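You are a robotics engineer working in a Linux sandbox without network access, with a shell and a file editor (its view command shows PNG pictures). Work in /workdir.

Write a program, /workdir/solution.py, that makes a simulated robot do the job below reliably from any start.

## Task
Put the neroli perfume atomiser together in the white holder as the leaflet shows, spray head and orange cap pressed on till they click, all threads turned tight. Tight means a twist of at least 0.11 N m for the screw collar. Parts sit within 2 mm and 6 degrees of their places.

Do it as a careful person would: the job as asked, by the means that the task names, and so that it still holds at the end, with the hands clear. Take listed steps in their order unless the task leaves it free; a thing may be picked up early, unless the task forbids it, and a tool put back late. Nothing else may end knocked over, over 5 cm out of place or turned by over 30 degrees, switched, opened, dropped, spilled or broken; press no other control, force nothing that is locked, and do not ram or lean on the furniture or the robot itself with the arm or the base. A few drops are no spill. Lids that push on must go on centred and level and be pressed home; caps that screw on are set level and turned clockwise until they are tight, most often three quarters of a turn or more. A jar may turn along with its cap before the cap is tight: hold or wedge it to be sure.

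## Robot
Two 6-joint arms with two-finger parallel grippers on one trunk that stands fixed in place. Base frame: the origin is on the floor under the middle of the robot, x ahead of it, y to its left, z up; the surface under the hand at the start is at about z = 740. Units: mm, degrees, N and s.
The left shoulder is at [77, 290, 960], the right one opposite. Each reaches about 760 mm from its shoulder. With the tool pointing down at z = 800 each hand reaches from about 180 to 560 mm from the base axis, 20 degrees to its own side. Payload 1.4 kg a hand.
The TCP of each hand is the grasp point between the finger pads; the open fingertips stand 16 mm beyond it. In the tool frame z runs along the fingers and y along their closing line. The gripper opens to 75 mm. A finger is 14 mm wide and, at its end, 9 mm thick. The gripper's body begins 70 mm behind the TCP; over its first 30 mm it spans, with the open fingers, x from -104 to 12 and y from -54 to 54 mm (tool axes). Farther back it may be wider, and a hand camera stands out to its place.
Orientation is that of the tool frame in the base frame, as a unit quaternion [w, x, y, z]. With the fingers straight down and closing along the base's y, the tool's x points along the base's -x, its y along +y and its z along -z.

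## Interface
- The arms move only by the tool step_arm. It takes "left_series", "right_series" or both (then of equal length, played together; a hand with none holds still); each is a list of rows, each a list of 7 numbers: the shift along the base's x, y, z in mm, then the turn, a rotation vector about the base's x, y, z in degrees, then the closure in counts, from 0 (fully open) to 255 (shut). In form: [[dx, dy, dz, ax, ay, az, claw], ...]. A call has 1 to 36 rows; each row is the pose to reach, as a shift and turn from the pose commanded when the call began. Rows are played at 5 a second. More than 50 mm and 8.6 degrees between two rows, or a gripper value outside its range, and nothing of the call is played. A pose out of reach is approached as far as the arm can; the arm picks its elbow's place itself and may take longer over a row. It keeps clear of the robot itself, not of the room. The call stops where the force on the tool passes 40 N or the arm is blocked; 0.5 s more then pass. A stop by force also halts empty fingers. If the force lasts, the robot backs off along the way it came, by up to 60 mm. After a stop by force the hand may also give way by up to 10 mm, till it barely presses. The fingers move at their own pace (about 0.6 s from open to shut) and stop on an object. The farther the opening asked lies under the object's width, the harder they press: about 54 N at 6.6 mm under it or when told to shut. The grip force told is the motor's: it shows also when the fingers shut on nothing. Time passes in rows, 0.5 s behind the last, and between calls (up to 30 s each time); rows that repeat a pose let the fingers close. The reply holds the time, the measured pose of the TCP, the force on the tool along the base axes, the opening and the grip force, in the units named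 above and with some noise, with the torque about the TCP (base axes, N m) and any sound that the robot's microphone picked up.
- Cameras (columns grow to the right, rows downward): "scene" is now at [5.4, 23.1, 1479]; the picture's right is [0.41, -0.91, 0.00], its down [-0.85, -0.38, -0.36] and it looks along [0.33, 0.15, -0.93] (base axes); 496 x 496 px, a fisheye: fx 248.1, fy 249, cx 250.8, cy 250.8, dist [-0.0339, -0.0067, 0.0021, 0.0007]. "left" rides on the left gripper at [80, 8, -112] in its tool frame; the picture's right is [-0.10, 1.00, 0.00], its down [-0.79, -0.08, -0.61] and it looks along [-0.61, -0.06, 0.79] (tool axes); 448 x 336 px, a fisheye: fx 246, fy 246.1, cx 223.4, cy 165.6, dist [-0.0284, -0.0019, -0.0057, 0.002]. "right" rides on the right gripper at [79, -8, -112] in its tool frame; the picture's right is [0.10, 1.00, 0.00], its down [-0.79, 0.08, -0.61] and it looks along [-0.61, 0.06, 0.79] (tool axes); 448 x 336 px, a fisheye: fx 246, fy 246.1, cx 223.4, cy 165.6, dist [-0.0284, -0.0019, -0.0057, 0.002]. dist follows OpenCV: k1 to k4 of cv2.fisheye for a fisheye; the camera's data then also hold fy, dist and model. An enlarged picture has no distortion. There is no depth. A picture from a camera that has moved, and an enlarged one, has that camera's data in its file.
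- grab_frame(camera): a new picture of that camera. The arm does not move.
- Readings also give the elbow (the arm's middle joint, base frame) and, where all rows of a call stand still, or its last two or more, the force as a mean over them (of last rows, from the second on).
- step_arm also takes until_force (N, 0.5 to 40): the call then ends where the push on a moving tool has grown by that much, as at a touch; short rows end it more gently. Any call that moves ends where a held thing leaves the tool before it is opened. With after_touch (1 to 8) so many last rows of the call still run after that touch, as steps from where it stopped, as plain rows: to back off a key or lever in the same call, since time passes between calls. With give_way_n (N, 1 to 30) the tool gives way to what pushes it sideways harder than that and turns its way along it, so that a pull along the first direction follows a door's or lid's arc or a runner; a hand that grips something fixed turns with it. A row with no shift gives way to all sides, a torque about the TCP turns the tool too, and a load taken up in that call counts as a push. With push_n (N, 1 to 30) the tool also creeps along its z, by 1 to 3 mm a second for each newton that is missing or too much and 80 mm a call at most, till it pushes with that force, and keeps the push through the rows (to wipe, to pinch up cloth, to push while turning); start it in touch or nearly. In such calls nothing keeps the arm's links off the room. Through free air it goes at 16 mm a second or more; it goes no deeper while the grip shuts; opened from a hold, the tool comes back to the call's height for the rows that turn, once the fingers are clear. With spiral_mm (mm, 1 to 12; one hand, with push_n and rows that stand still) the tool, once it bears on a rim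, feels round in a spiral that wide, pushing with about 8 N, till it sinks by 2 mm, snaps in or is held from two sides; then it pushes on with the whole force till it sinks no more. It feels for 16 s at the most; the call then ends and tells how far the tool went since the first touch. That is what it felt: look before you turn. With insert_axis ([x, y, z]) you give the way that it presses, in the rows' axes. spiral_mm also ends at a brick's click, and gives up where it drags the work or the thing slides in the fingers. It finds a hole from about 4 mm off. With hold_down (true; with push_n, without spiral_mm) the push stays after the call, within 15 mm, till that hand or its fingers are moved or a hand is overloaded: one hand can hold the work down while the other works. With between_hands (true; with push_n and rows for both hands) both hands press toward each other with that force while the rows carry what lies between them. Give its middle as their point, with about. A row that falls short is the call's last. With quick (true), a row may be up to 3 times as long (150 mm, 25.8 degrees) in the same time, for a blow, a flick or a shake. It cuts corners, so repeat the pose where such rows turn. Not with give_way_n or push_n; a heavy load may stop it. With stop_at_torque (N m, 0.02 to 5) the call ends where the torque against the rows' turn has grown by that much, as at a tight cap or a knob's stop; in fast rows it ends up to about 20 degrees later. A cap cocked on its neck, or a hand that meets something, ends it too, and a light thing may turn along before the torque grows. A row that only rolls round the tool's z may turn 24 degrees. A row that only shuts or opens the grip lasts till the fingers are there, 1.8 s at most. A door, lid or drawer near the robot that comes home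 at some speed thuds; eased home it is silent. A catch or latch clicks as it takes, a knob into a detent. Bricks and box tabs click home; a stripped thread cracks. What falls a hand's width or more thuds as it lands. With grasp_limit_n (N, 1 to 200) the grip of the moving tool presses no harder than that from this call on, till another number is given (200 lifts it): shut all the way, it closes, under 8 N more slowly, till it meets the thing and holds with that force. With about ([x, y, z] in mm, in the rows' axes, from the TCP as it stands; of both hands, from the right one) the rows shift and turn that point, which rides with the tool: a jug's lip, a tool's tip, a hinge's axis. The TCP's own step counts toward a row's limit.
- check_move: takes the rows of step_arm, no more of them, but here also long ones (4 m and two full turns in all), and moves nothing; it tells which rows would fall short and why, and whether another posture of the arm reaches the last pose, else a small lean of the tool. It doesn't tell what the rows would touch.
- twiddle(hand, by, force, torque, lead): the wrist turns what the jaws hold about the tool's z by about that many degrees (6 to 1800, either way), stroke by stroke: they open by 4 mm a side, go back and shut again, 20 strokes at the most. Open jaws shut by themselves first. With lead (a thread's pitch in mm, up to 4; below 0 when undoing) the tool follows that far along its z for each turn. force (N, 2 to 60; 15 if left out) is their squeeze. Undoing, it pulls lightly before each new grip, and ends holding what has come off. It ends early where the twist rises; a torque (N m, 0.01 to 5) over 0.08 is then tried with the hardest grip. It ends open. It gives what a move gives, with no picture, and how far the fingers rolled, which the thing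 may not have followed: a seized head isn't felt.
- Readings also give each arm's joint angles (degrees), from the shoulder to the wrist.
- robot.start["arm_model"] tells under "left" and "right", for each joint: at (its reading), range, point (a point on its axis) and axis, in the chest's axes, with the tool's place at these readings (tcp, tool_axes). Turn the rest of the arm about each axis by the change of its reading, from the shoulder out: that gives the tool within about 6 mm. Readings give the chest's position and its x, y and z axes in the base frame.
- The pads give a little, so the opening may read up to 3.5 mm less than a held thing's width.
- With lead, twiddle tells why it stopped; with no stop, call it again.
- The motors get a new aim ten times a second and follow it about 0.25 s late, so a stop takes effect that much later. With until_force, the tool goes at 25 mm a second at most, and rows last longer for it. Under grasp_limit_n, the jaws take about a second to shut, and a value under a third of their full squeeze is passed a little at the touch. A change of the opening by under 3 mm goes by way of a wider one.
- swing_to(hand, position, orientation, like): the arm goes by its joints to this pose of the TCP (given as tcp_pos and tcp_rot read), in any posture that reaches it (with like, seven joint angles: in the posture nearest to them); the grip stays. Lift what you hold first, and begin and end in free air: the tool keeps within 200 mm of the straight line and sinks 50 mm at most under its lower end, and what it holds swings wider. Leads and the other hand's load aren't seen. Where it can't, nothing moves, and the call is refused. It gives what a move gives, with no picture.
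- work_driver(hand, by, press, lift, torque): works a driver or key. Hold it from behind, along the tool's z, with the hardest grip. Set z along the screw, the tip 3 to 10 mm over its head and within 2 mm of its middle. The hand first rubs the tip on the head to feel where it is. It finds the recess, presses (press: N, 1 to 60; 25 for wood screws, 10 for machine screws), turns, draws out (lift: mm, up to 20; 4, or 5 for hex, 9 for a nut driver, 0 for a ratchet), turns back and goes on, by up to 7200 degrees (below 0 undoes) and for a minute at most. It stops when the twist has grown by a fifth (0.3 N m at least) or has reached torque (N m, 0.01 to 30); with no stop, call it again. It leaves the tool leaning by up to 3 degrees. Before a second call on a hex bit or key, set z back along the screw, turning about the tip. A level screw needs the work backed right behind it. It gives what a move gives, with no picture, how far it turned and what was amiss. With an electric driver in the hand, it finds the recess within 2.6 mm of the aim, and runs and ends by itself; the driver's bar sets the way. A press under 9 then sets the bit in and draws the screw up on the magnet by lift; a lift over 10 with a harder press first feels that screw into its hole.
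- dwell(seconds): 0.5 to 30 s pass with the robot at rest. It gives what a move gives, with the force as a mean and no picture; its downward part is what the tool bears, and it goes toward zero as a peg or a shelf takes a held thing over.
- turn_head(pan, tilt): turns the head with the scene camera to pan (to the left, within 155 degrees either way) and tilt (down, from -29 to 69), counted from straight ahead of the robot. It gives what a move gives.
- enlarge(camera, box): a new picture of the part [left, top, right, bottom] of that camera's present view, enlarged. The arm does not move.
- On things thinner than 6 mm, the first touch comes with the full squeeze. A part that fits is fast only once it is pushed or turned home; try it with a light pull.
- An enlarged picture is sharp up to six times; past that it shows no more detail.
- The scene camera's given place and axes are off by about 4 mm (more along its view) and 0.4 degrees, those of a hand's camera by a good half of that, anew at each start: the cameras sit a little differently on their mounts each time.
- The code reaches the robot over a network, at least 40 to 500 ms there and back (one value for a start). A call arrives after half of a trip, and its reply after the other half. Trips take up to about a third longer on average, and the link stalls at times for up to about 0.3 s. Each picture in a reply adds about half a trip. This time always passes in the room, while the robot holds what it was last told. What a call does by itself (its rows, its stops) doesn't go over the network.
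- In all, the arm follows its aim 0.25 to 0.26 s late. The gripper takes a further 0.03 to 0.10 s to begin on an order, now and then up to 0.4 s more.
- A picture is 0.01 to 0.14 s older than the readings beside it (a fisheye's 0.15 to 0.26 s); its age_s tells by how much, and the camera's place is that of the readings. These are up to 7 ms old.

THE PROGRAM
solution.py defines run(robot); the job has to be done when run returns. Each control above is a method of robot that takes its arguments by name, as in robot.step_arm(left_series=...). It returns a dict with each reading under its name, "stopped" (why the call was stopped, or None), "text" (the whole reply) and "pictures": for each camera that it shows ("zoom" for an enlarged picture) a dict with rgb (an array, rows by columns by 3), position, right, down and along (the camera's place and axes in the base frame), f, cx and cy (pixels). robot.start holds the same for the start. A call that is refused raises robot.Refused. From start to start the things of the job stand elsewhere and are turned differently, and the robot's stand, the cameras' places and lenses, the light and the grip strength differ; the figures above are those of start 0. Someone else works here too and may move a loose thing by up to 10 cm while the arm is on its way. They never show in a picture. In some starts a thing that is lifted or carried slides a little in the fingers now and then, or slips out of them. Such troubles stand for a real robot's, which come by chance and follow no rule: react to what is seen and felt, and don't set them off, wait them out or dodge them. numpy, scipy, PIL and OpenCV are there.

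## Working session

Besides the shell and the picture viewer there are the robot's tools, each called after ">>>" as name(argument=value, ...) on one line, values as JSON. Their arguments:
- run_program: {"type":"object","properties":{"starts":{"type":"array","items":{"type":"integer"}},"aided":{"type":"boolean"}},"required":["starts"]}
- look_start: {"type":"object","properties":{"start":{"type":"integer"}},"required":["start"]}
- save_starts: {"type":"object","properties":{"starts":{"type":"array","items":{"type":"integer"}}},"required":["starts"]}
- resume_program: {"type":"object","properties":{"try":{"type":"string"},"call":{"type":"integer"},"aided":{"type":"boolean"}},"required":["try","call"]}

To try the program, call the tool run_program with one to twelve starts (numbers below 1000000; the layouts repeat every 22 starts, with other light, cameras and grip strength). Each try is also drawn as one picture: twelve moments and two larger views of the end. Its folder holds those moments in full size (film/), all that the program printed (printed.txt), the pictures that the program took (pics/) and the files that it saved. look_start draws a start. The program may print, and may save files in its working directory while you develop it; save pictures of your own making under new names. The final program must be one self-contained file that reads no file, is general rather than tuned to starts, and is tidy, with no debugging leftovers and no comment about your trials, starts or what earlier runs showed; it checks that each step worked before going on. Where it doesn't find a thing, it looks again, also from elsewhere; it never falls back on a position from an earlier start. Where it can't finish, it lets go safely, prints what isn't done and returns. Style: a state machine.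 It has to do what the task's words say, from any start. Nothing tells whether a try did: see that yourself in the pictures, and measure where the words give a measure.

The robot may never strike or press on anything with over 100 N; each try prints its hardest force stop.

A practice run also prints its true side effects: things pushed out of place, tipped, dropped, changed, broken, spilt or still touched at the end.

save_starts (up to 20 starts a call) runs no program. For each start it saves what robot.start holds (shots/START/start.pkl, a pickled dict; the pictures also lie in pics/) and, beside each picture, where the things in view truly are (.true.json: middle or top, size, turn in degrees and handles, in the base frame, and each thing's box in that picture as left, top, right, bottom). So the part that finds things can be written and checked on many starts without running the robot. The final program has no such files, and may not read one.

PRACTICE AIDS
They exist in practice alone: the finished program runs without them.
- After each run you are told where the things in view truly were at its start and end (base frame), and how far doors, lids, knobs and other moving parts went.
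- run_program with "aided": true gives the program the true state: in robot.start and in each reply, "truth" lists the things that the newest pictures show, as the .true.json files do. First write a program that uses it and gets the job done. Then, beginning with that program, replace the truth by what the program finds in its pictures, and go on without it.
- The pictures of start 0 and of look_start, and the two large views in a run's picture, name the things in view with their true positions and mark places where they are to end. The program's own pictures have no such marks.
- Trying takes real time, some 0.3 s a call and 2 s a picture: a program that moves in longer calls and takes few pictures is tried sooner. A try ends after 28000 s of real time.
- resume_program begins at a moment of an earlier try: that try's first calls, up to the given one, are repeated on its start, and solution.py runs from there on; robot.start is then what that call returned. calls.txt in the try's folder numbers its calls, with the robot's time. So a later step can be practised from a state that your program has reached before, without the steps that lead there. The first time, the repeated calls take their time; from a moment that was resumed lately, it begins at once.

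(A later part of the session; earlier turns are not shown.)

View /tmp/a.png

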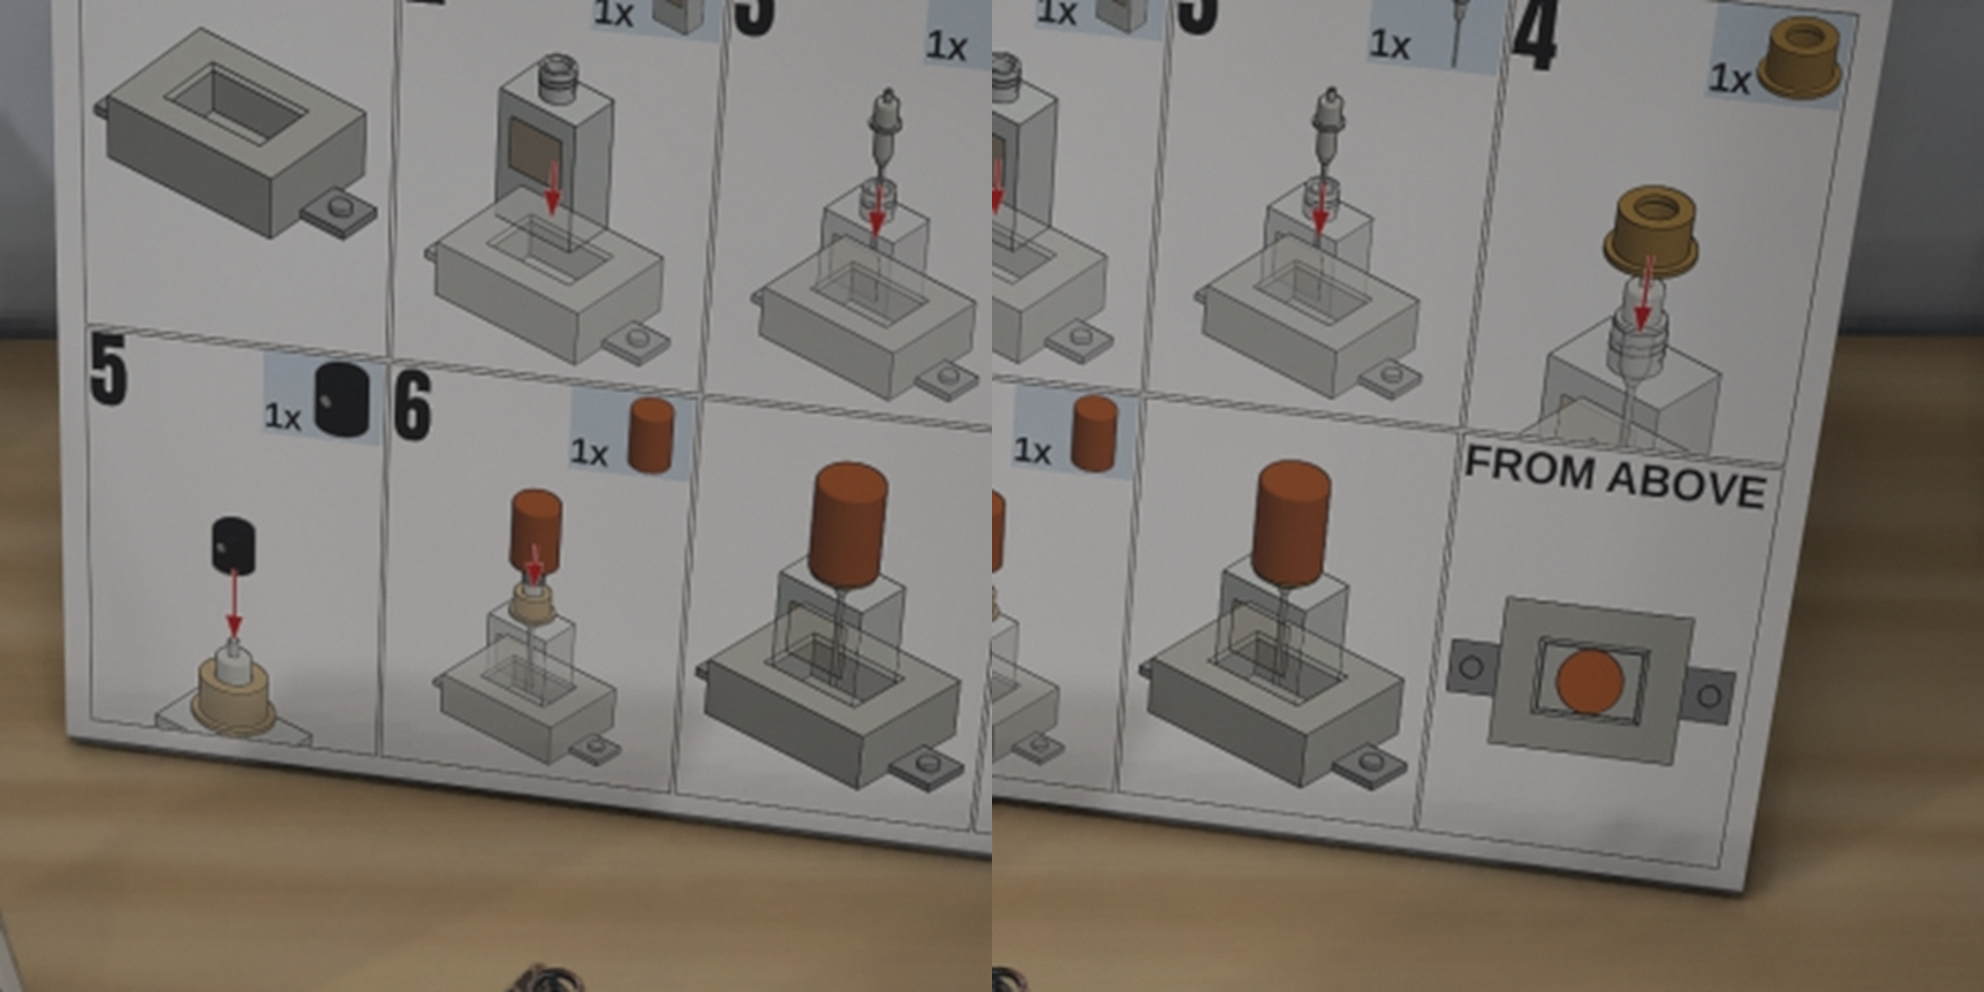

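View /tmp/b.png

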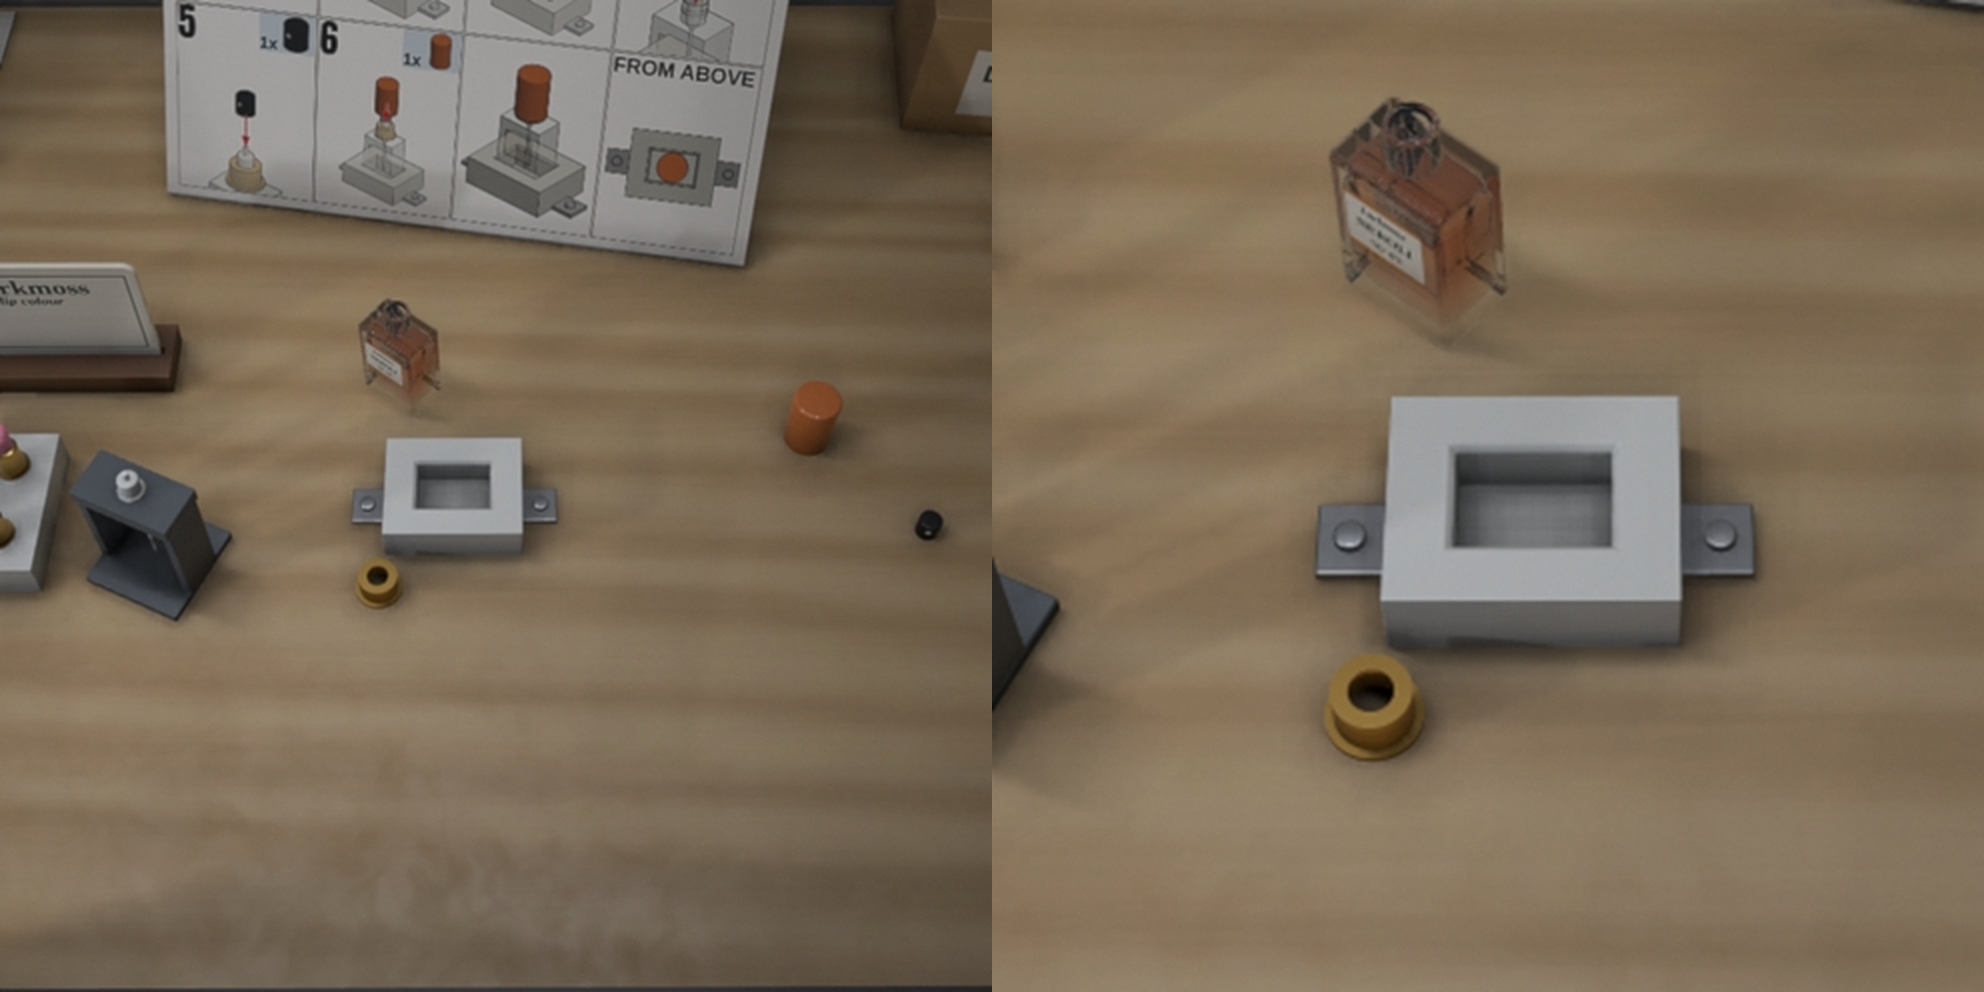

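View /workdir/runs/003_start0/film.png

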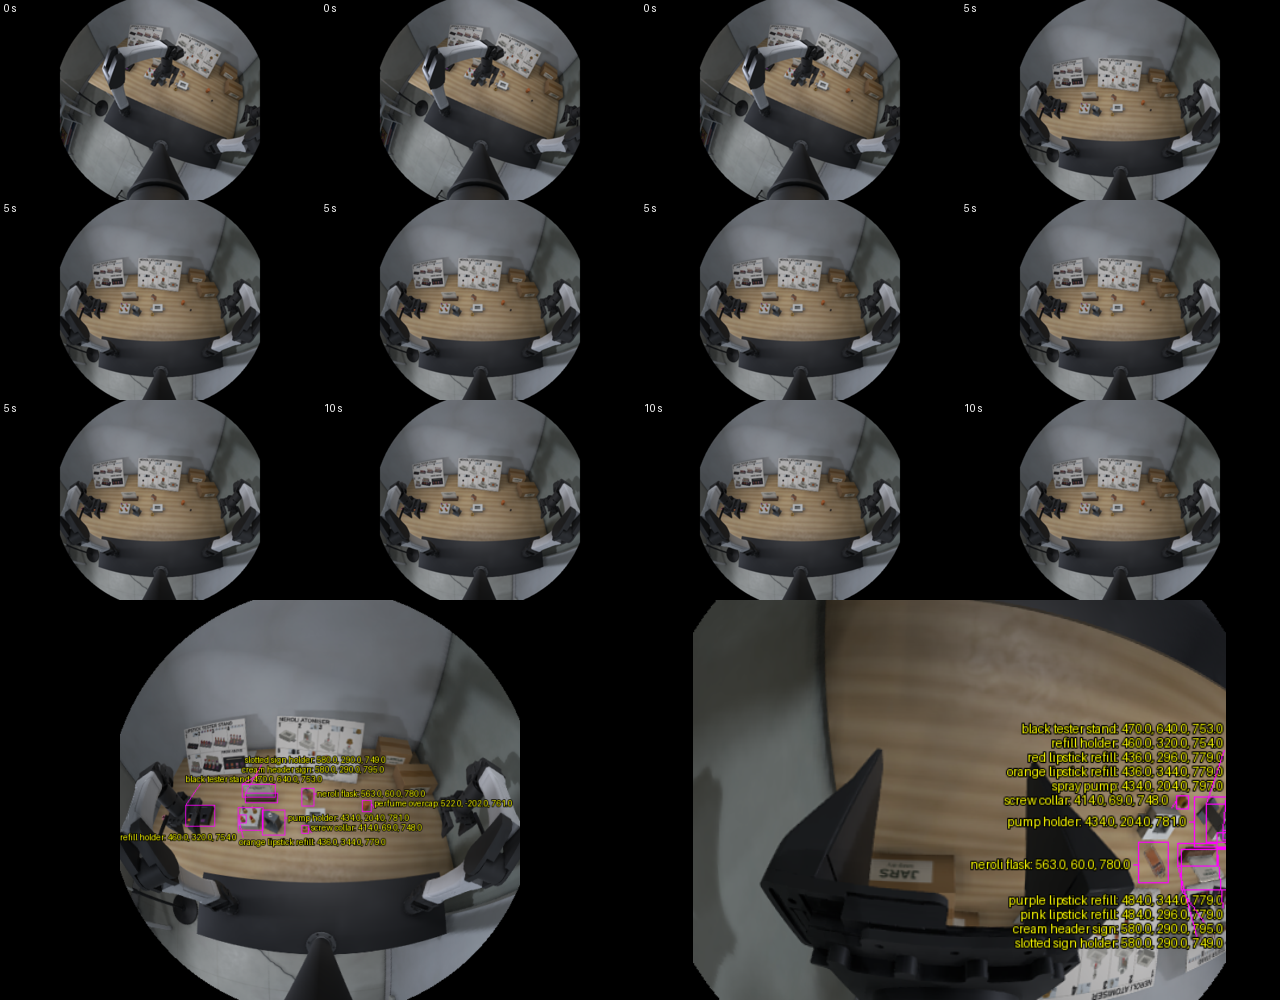

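```bash
cd /workdir; cat > solution.py <<'E'
import numpy as np
from scipy.spatial.transform import Rotation as Rot
def quat(yaw):
    R=Rot.from_euler('z',yaw,degrees=True)*Rot.from_quat([0,1,0,0])
    x,y,z,w=R.as_quat(); return [w,x,y,z]
def run(robot):
    s=robot.start
    r=robot.swing_to(hand='left',position=[150,480,1020],orientation=quat(60))
    r=robot.swing_to(hand='right',position=[110,-490,1020],orientation=quat(-75))
    for pan,tilt,h in [(8,60,85),(-25,60,85),(-52,56,85)]:
        r=robot.turn_head(pan=pan,tilt=tilt)
        if pan==-25: robot.grab_frame(camera='scene')
        r=robot.enlarge(camera='scene',box=[250-h,250-h,250+h,250+h])
    print(r['text'], r.keys())
    r=robot.step_arm(right_series=[[0,0,5,0,0,0,0]])
    print(r['text'], r.keys(), r['pictures'].keys())
E
```

```text
(no output)
```

>>> run_program(starts=[3])

```text
start 3: the program ran to its end; ended at 10 s after 10 calls; force stops 0; side effects: none; picture: runs/004_start3/film.png
truly, at the start (base frame, mm): neroli flask middle [424.0, -215.0, 780.0], turned -147.0 degrees; screw collar middle [286.0, -346.0, 748.0], turned -56.0 degrees; spray head middle [573.0, -306.0, 747.0], turned -136.0 degrees; perfume overcap middle [516.0, -464.0, 761.0], turned 152.0 degrees; pump holder middle [537.0, -181.0, 781.0], turned -96.0 degrees; red lipstick refill middle [588.0, -99.0, 779.0], turned -135.0 degrees; leaflet middle [676.0, -549.0, 873.0], turned -141.0 degrees; orange lipstick refill middle [622.0, -65.0, 779.0], turned -135.0 degrees; pink lipstick refill middle [622.0, -133.0, 779.0], turned -135.0 degrees; refill holder middle [622.0, -99.0, 754.0], turned -135.0 degrees; supply carton middle [198.0, -813.0, 785.0], turned -131.0 degrees; purple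 lipstick refill middle [656.0, -99.0, 779.0], turned -135.0 degrees
truly, at the end (base frame, mm): neroli flask middle [424.0, -215.0, 780.0], turned -147.0 degrees; spray pump middle [537.0, -181.0, 797.0], turned -96.0 degrees; screw collar middle [286.0, -346.0, 748.0], turned -56.0 degrees; spray head middle [573.0, -306.0, 747.0], turned -136.0 degrees; perfume overcap middle [516.0, -464.0, 761.0], turned 152.0 degrees; supply carton middle [198.0, -813.0, 785.0], turned -131.0 degrees
2.66 times; it has an f, cx and cy of its own dict_keys(['stopped', 'text', '2.66 times; it has an f, cx and cy of its own', 'pictures'])
clock: 9.7
left_tcp_pos: [150.9, 482.4, 1019.5]
left_tcp_rot: [0.001, -0.5, 0.866, 0.003]
left_contact_force: [0.5, 0.3, 0.2]
left_torque: [0.06, 0.03, 0.01]
left_width: 75.2
left_grip_force: 0.0
left_joint angles: [-62.7, -5.0, 0.0, 100.3, 84.4, 90.2, -2.7]
left_elbow: [57.3, 298.2, 1220.6]
right_tcp_pos: [109.9, -490.6, 1022.8]
right_tcp_rot: [-0.004, 0.607, 0.795, -0.001]
right_contact_force: [-0.6, 0.3, -0.8]
right_torque: [-0.02, -0.01, -0.01]
right_width: 75.3
right_grip_force: 0.1
right_joint angles: [-75.1, -5.8, 0.0, 100.4, 85.7, 90.3, -0.4]
right_elbow: [55.6, -293.8, 1221.4]
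right joints allow a turn about the tool's z of: [100.0, -100.0]
chest position: [0.2, 0.0, 960.0]
chest axes: [[1.0, 0.0, 0.0], [0.0, 1.0, 0.0], [0.0, 0.0, 1.0]]
head pan, tilt: [-52.0, 56.0] dict_keys(['stopped', 'text', 'clock', 'left_tcp_pos', 'left_tcp_rot', 'left_contact_force', 'left_torque', 'left_width', 'left_grip_force', 'left_joint angles', 'left_elbow', 'right_tcp_pos', 'right_tcp_rot', 'right_contact_force', 'right_torque', 'right_width', 'right_grip_force', 'right_joint angles', 'right_elbow', "right joints allow a turn about the tool's z of", 'chest position', 'chest axes', 'head pan, tilt', 'pictures']) dict_keys([])
```

```bash
cd /workdir; mkdir -p tools; cat > tools/sheet.py <<'E'
import sys
from PIL import Image, ImageDraw
# usage: sheet.py out cols size files...
out,cols,size=sys.argv[1],int(sys.argv[2]),int(sys.argv[3]); fs=sys.argv[4:]
ims=[Image.open(f).convert('RGB') for f in fs]
ims=[i.resize((size,int(size*i.height/i.width)),Image.LANCZOS) for i in ims]
h=max(i.height for i in ims); rows=(len(ims)+cols-1)//cols
S=Image.new('RGB',(cols*size,rows*h))
for k,i in enumerate(ims):
    S.paste(i,(k%cols*size,k//cols*h)); ImageDraw.Draw(S).text((k%cols*size+3,k//cols*h+2),'/'.join(fs[k].split('/')[-3::2])[:-4],fill=(255,255,0))
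S.save(out)
E
python3 tools/sheet.py /tmp/a.png 2 600 $(ls runs/004_start3/pics/*.png | grep -v 000_)
```

```text
(no output)
```

View /tmp/a.png

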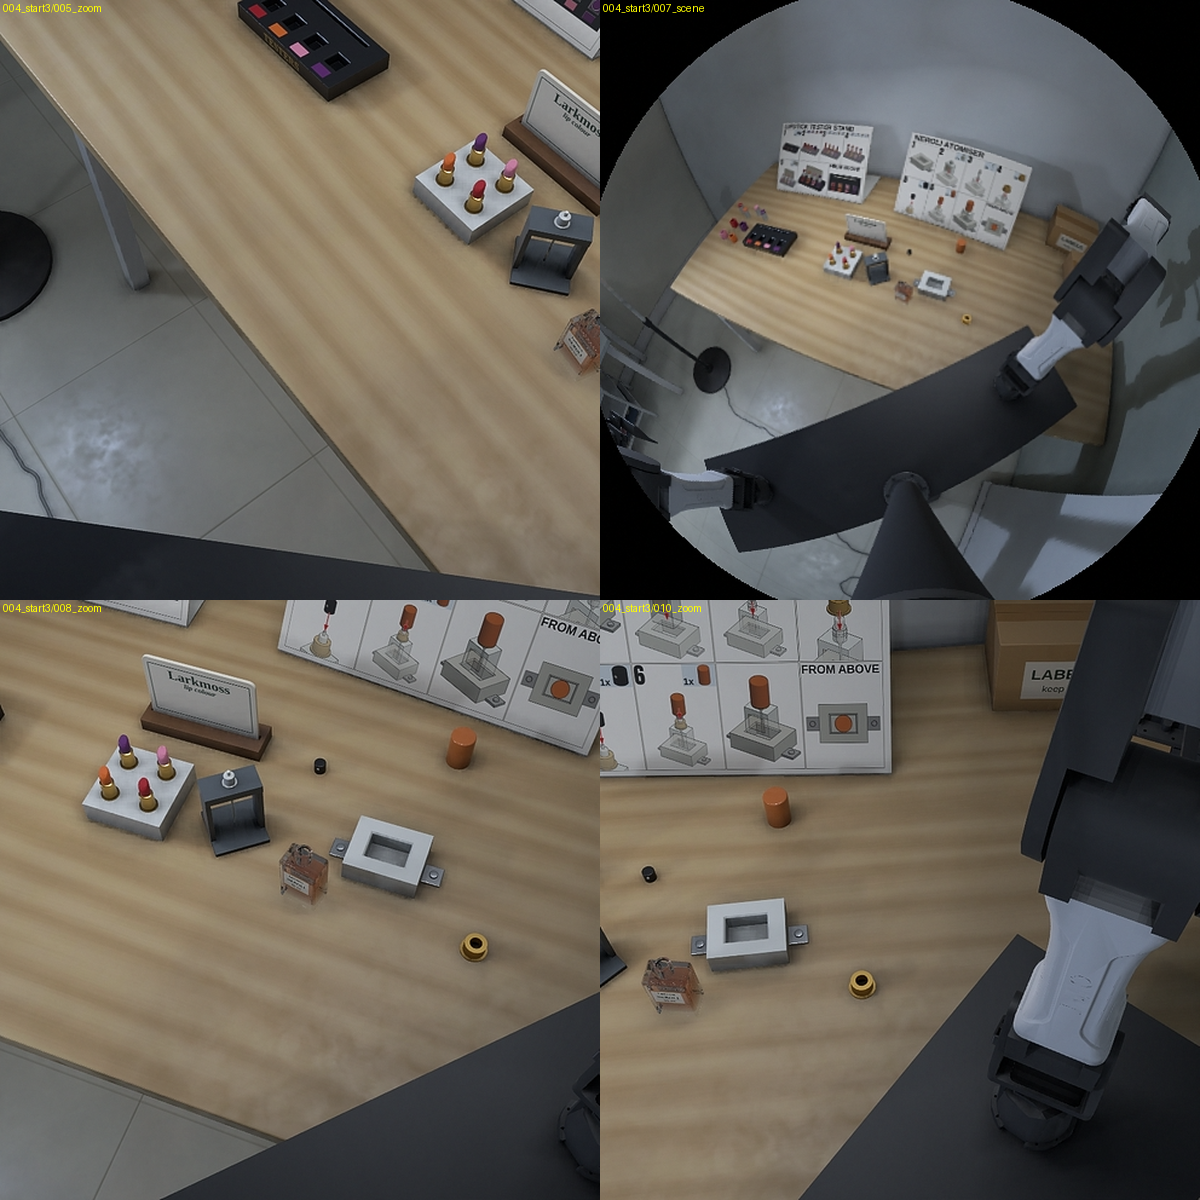

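```bash
cd /workdir; python3 - <<'E'
import pickle, numpy as np
from scipy.spatial.transform import Rotation as Rot
np.set_printoptions(precision=3,suppress=True,linewidth=150)
for hand in ['left','right']:
  for s in [0,5]:
    m=pickle.load(open(f'shots/{s}/start.pkl','rb'))['arm_model'][hand]
    P=np.array(m['point']);A=np.array(m['axis']);q=np.array(m['at']);tcp=np.array(m['tcp']);R=np.array(m['tool_axes']).T
    # undo from the wrist inward
    for j in [6,5,4,3,1,0]:
        r=Rot.from_rotvec(-np.radians(q[j])*A[j]/np.linalg.norm(A[j]))
        for k in range(j+1,7):
            P[k]=P[j]+r.apply(P[k]-P[j]);A[k]=r.apply(A[k])
        tcp=P[j]+r.apply(tcp-P[j]);R=r.as_matrix()@R
    print(hand,s);print(np.c_[P,A][[0,1,3,4,5,6]]);print(tcp,R.ravel())
E
```

```text
left 0
[[ 60.    300.    -40.9     0.      0.     -1.   ]
 [ 79.97  299.99    0.     -0.      1.      0.   ]
 [ 79.964 299.975 263.969  -0.      1.      0.   ]
 [ 19.886 299.974 509.013  -0.      1.     -0.   ]
 [-19.623 300.011 582.978  -1.     -0.     -0.   ]
 [ 19.922 264.683 582.94   -0.      1.      0.   ]]
[ 63.906 133.642 582.977] [ 1. -0.  0.  0. -0. -1.  0.  1. -0.]
left 5
[[ 60.    300.    -40.9     0.      0.     -1.   ]
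 [ 80.025 300.001   0.     -0.      1.      0.   ]
 [ 80.009 299.958 264.035  -0.      1.     -0.   ]
 [ 20.069 299.937 508.988  -0.      1.     -0.   ]
 [-19.453 300.01  582.908  -1.     -0.     -0.   ]
 [ 20.017 264.631 582.899  -0.      1.     -0.   ]]
[ 64.066 133.676 582.937] [ 1. -0.  0.  0.  0. -1.  0.  1.  0.]
right 0
[[  60.    -300.     -40.9      0.       0.       1.   ]
 [  79.973 -299.953   -0.       0.       1.       0.   ]
 [  79.976 -300.033  264.005    0.       1.      -0.   ]
 [  19.966 -300.01   508.995    0.       1.       0.   ]
 [ -19.547 -300.006  582.933    1.      -0.       0.   ]
 [  19.937 -264.64   582.935    0.       1.       0.   ]]
[  63.944 -133.724  582.92 ] [ 1. -0.  0. -0.  0.  1.  0. -1.  0.]
right 5
[[  60.    -300.     -40.9      0.       0.       1.   ]
 [  80.049 -300.002    0.      -0.       1.       0.   ]
 [  79.979 -299.93   263.968   -0.       1.       0.   ]
 [  19.911 -299.956  508.929   -0.       1.      -0.   ]
 [ -19.642 -300.026  582.95     1.       0.       0.   ]
 [  19.875 -264.749  582.952    0.       1.      -0.   ]]
[  63.796 -133.688  582.948] [ 1.  0.  0.  0.  0.  1.  0. -1. -0.]
```

```bash
cd /workdir; mkdir -p src exp; cat > exp/base.py <<'E'
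import numpy as np, pickle, cv2
from scipy.spatial.transform import Rotation as Rot
class Rec:
    def __init__(s,robot):
        s.r=robot; s.start=robot.start; s.Refused=robot.Refused; s.n=0; s.f=open('rec.pkl','wb'); s.tag=None
        s.put('start',{},robot.start)
    def put(s,name,kw,r):
        d={k:v for k,v in r.items() if k!='pictures'}
        d['pictures']={c:{k:v for k,v in p.items() if k!='rgb'} for c,p in r.get('pictures',{}).items()}
        pickle.dump(dict(n=s.n,name=name,kw=kw,r=d,tag=s.tag),s.f); s.f.flush()
    def __getattr__(s,name):
        def f(**kw):
            s.n+=1
            r=getattr(s.r,name)(**kw); s.put(name,kw,r); return r
        return f
def Rq(q): return Rot.from_quat([q[1],q[2],q[3],q[0]]).as_matrix()
def qR(R):
    x,y,z,w=Rot.from_matrix(R).as_quat(); return [w,x,y,z]
def rv(v): return Rot.from_rotvec(np.radians(v)).as_matrix()
def vr(R): return np.degrees(Rot.from_matrix(R).as_rotvec())
DOWN=np.diag([-1.,1,-1])
def tool(yaw,tilt=0): return rv([0,0,yaw])@rv([0,-tilt,0])@DOWN
def proj(p,P):
    d=np.array(P,float)-p['position']; x,y,z=d@p['right'],d@p['down'],d@p['along']
    if 'dist' not in p: return p['cx']+p['f']*x/z,p['cy']+p['f']*y/z
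    th=np.arctan2(np.hypot(x,y),z); k=p['dist']; t=th*(1+k[0]*th**2+k[1]*th**4+k[2]*th**6+k[3]*th**8)
    return p['cx']+p['f']*t*x/np.hypot(x,y),p['cy']+p['fy']*t*y/np.hypot(x,y)
class Arm:
    def __init__(s,robot,hand):
        s.r=robot; s.h=hand; s.claw=0; s.take(robot.start)
    def take(s,r):
        s.last=r; s.p=np.array(r[s.h+'_tcp_pos'],float); s.R=Rq(r[s.h+'_tcp_rot']); return r
    def rows(s,rows,**kw):
        return s.take(s.r.step_arm(**{s.h+'_series':[[float(x) for x in w] for w in rows]},**kw))
    def by(s,d,a=(0,0,0),v=30,w=6,hold=0,**kw):
        d=np.array(d,float);a=np.array(a,float)
        n=int(max(1,np.ceil(np.linalg.norm(d)/v),np.ceil(np.linalg.norm(a)/w)))
        return s.rows([[*(d*min(k,n)/n),*(a*min(k,n)/n),s.claw] for k in range(1,n+1+hold)],**kw)
    def to(s,p,R=None,**kw):
        return s.by(np.array(p)-s.p,vr(R@s.R.T) if R is not None else (0,0,0),**kw)
    def swing(s,p,R):
        return s.take(s.r.swing_to(hand=s.h,position=[float(x) for x in p],orientation=qR(R)))
def park(robot):
    L,R=Arm(robot,'left'),Arm(robot,'right')
    L.swing([150,480,1020],tool(60)); R.swing([110,-490,1020],tool(-75)); return L,R
def zoom(robot,cam,u,v,h):
    W,H=(496,496) if cam=='scene' else (448,336); g=h*H/W
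    u=min(max(u,h),W-h); v=min(max(v,g),H-g)
    return robot.enlarge(camera=cam,box=[int(u-h),int(v-g),int(u+h),int(v+g)])
E
cat > exp/e1.py <<'E'
def run(robot):
    robot=Rec(robot)
    L,R=park(robot)
    robot.turn_head(pan=-35,tilt=58)
    zoom(robot,'scene',250,250,85)
    A=R
    A.swing([370,-320,880],tool(-5))
    robot.tag='steps'
    for ax in range(3):
        for k in [1,1,1,1,2,2,-1,-1,-1,-1,-2,-2,-2,10,-10]:
            d=np.zeros(3); d[ax]=k
            A.by(d)
    for ax in range(3):
        for k in [.5,.5,1,-.5,-.5,-1,-1,3,-2]:
            d=np.zeros(3); d[ax]=k
            A.by([0,0,0],d)
    robot.tag='look'
    things=dict(holder=[420,-330,765],flask=[424,-215,790],collar=[286,-346,748],cap=[516,-464,761],head=[573,-306,747],pump=[537,-181,820])
    for n,P in things.items():
        P=np.array(P,float); yaw=np.degrees(np.arctan2(P[1]+300,P[0]-60)); e=rv([0,0,yaw])[:,0]
        for tilt,dist in ([(0,210),(25,210)] if n!='collar' else [(0,190)]):
            Rt=tool(yaw,tilt)
            cam=np.array([79,-8,-112.]); look=np.array([-.56,.06,.826])
            p=P-Rt@(cam+look*dist)
            A.to([A.p[0],A.p[1],900]); A.to([p[0],p[1],900],Rt); A.to(p,Rt); A.to(p,Rt)
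            robot.tag=n
            pic=robot.grab_frame(camera='right')['pictures']['right']
            u,v=proj(pic,P)
            zoom(robot,'right',u,v,75)
E
cat > tools/mk.sh <<'E'
#!/bin/bash
cd /workdir; cat "$@" > solution.py; python3 -m py_compile solution.py
E
chmod +x tools/mk.sh; tools/mk.sh exp/base.py exp/e1.py
```

```text
(no output)
```

>>> run_program(starts=[3], aided=true)

```text
start 3: the program ran to its end; ended at 123 s after 143 calls; force stops 0; side effects: none; picture: runs/005_start3/film.png
truly, at the start (base frame, mm): neroli flask middle [424.0, -215.0, 780.0], turned -147.0 degrees; screw collar middle [286.0, -346.0, 748.0], turned -56.0 degrees; spray head middle [573.0, -306.0, 747.0], turned -136.0 degrees; perfume overcap middle [516.0, -464.0, 761.0], turned 152.0 degrees; pump holder middle [537.0, -181.0, 781.0], turned -96.0 degrees; red lipstick refill middle [588.0, -99.0, 779.0], turned -135.0 degrees; leaflet middle [676.0, -549.0, 873.0], turned -141.0 degrees; orange lipstick refill middle [622.0, -65.0, 779.0], turned -135.0 degrees; pink lipstick refill middle [622.0, -133.0, 779.0], turned -135.0 degrees; refill holder middle [622.0, -99.0, 754.0], turned -135.0 degrees; supply carton middle [198.0, -813.0, 785.0], turned -131.0 degrees; purple lipstick refill middle [656.0, -99.0, 779.0], turned -135.0 degrees
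truly, at the end (base frame, mm): neroli flask middle [424.0, -215.0, 780.0], turned -147.0 degrees; spray pump middle [537.0, -181.0, 797.0], turned -96.0 degrees; screw collar middle [286.0, -346.0, 748.0], turned -56.0 degrees; spray head middle [573.0, -306.0, 747.0], turned -136.0 degrees; perfume overcap middle [516.0, -464.0, 761.0], turned 152.0 degrees; pump holder middle [537.0, -181.0, 781.0], turned -96.0 degrees; red lipstick refill middle [588.0, -99.0, 779.0], turned -135.0 degrees; pink lipstick refill middle [622.0, -133.0, 779.0], turned -135.0 degrees; refill holder middle [622.0, -99.0, 754.0], turned -135.0 degrees; orange lipstick refill middle [622.0, -65.0, 779.0], turned -135.0 degrees; cream header sign middle [686.0, -205.0, 795.0], turned -135.0 degrees; purple lipstick refill middle [656.0, -99.0, 779.0], turned -135.0 degrees; slotted sign holder middle [686.0, -205.0, 749.0], turned -135.0 degrees; leaflet middle [676.0, -549.0, 873.0], turned -141.0 degrees
```

```bash
cd /workdir; cat > tools/ld.py <<'E'
import pickle, glob, json, numpy as np, cv2, os
np.set_printoptions(precision=2,suppress=True,linewidth=170)
def rundir(k):
    return k if os.path.isdir(str(k)) else sorted(glob.glob(f'/workdir/runs/{int(k):03d}_*'))[0]
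def recs(k):
    f=open(rundir(k)+'/rec.pkl','rb'); out=[]
    while True:
        try: out.append(pickle.load(f))
        except EOFError: return out
def pic(k,n):
    f=glob.glob(f'{rundir(k)}/pics/{n:03d}_*.png')[0]
    p=json.load(open(f[:-4]+'.json')); p={a:(np.array(b) if isinstance(b,list) else b) for a,b in p.items()}
    p['rgb']=cv2.imread(f)[:,:,::-1].copy(); return p
E
ls runs/005_start3; PYTHONPATH=tools:exp python3 - <<'E'
from ld import *; from base import *
R=recs(5); c=np.zeros(3);a=np.zeros(3)
p0=None
for r in R:
    if r['name']=='swing_to': p0=np.array(r['r']['right_tcp_pos']);R0=Rq(r['r']['right_tcp_rot']); print(r['kw']['position'],p0)
    if r['tag']=='steps':
        w=np.array(r['kw']['right_series'][-1]); c+=w[:3];a+=w[3:6]
        print(c,a,np.array(r['r']['right_tcp_pos'])-p0,vr(Rq(r['r']['right_tcp_rot'])@R0.T),r['r']['right_contact_force'])
print([ (r['n'],r['r']['truth']) for r in R if 'truth' in r['r']][-1][1][:2])
E
python3 tools/sheet.py /tmp/a.png 4 448 $(ls runs/005_start3/pics/*zoom.png | tail -11)
```

```text
calls.txt
film
film.png
pics
printed.txt
rec.pkl
solution.pyTraceback (most recent call last):
  File "<stdin>", line 1, in <module>
  File "/workdir/tools/ld.py", line 1, in <module>
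    import pickle, glob, json, numpy as np, cv2, os
ModuleNotFoundError: No module named 'cv2'
```

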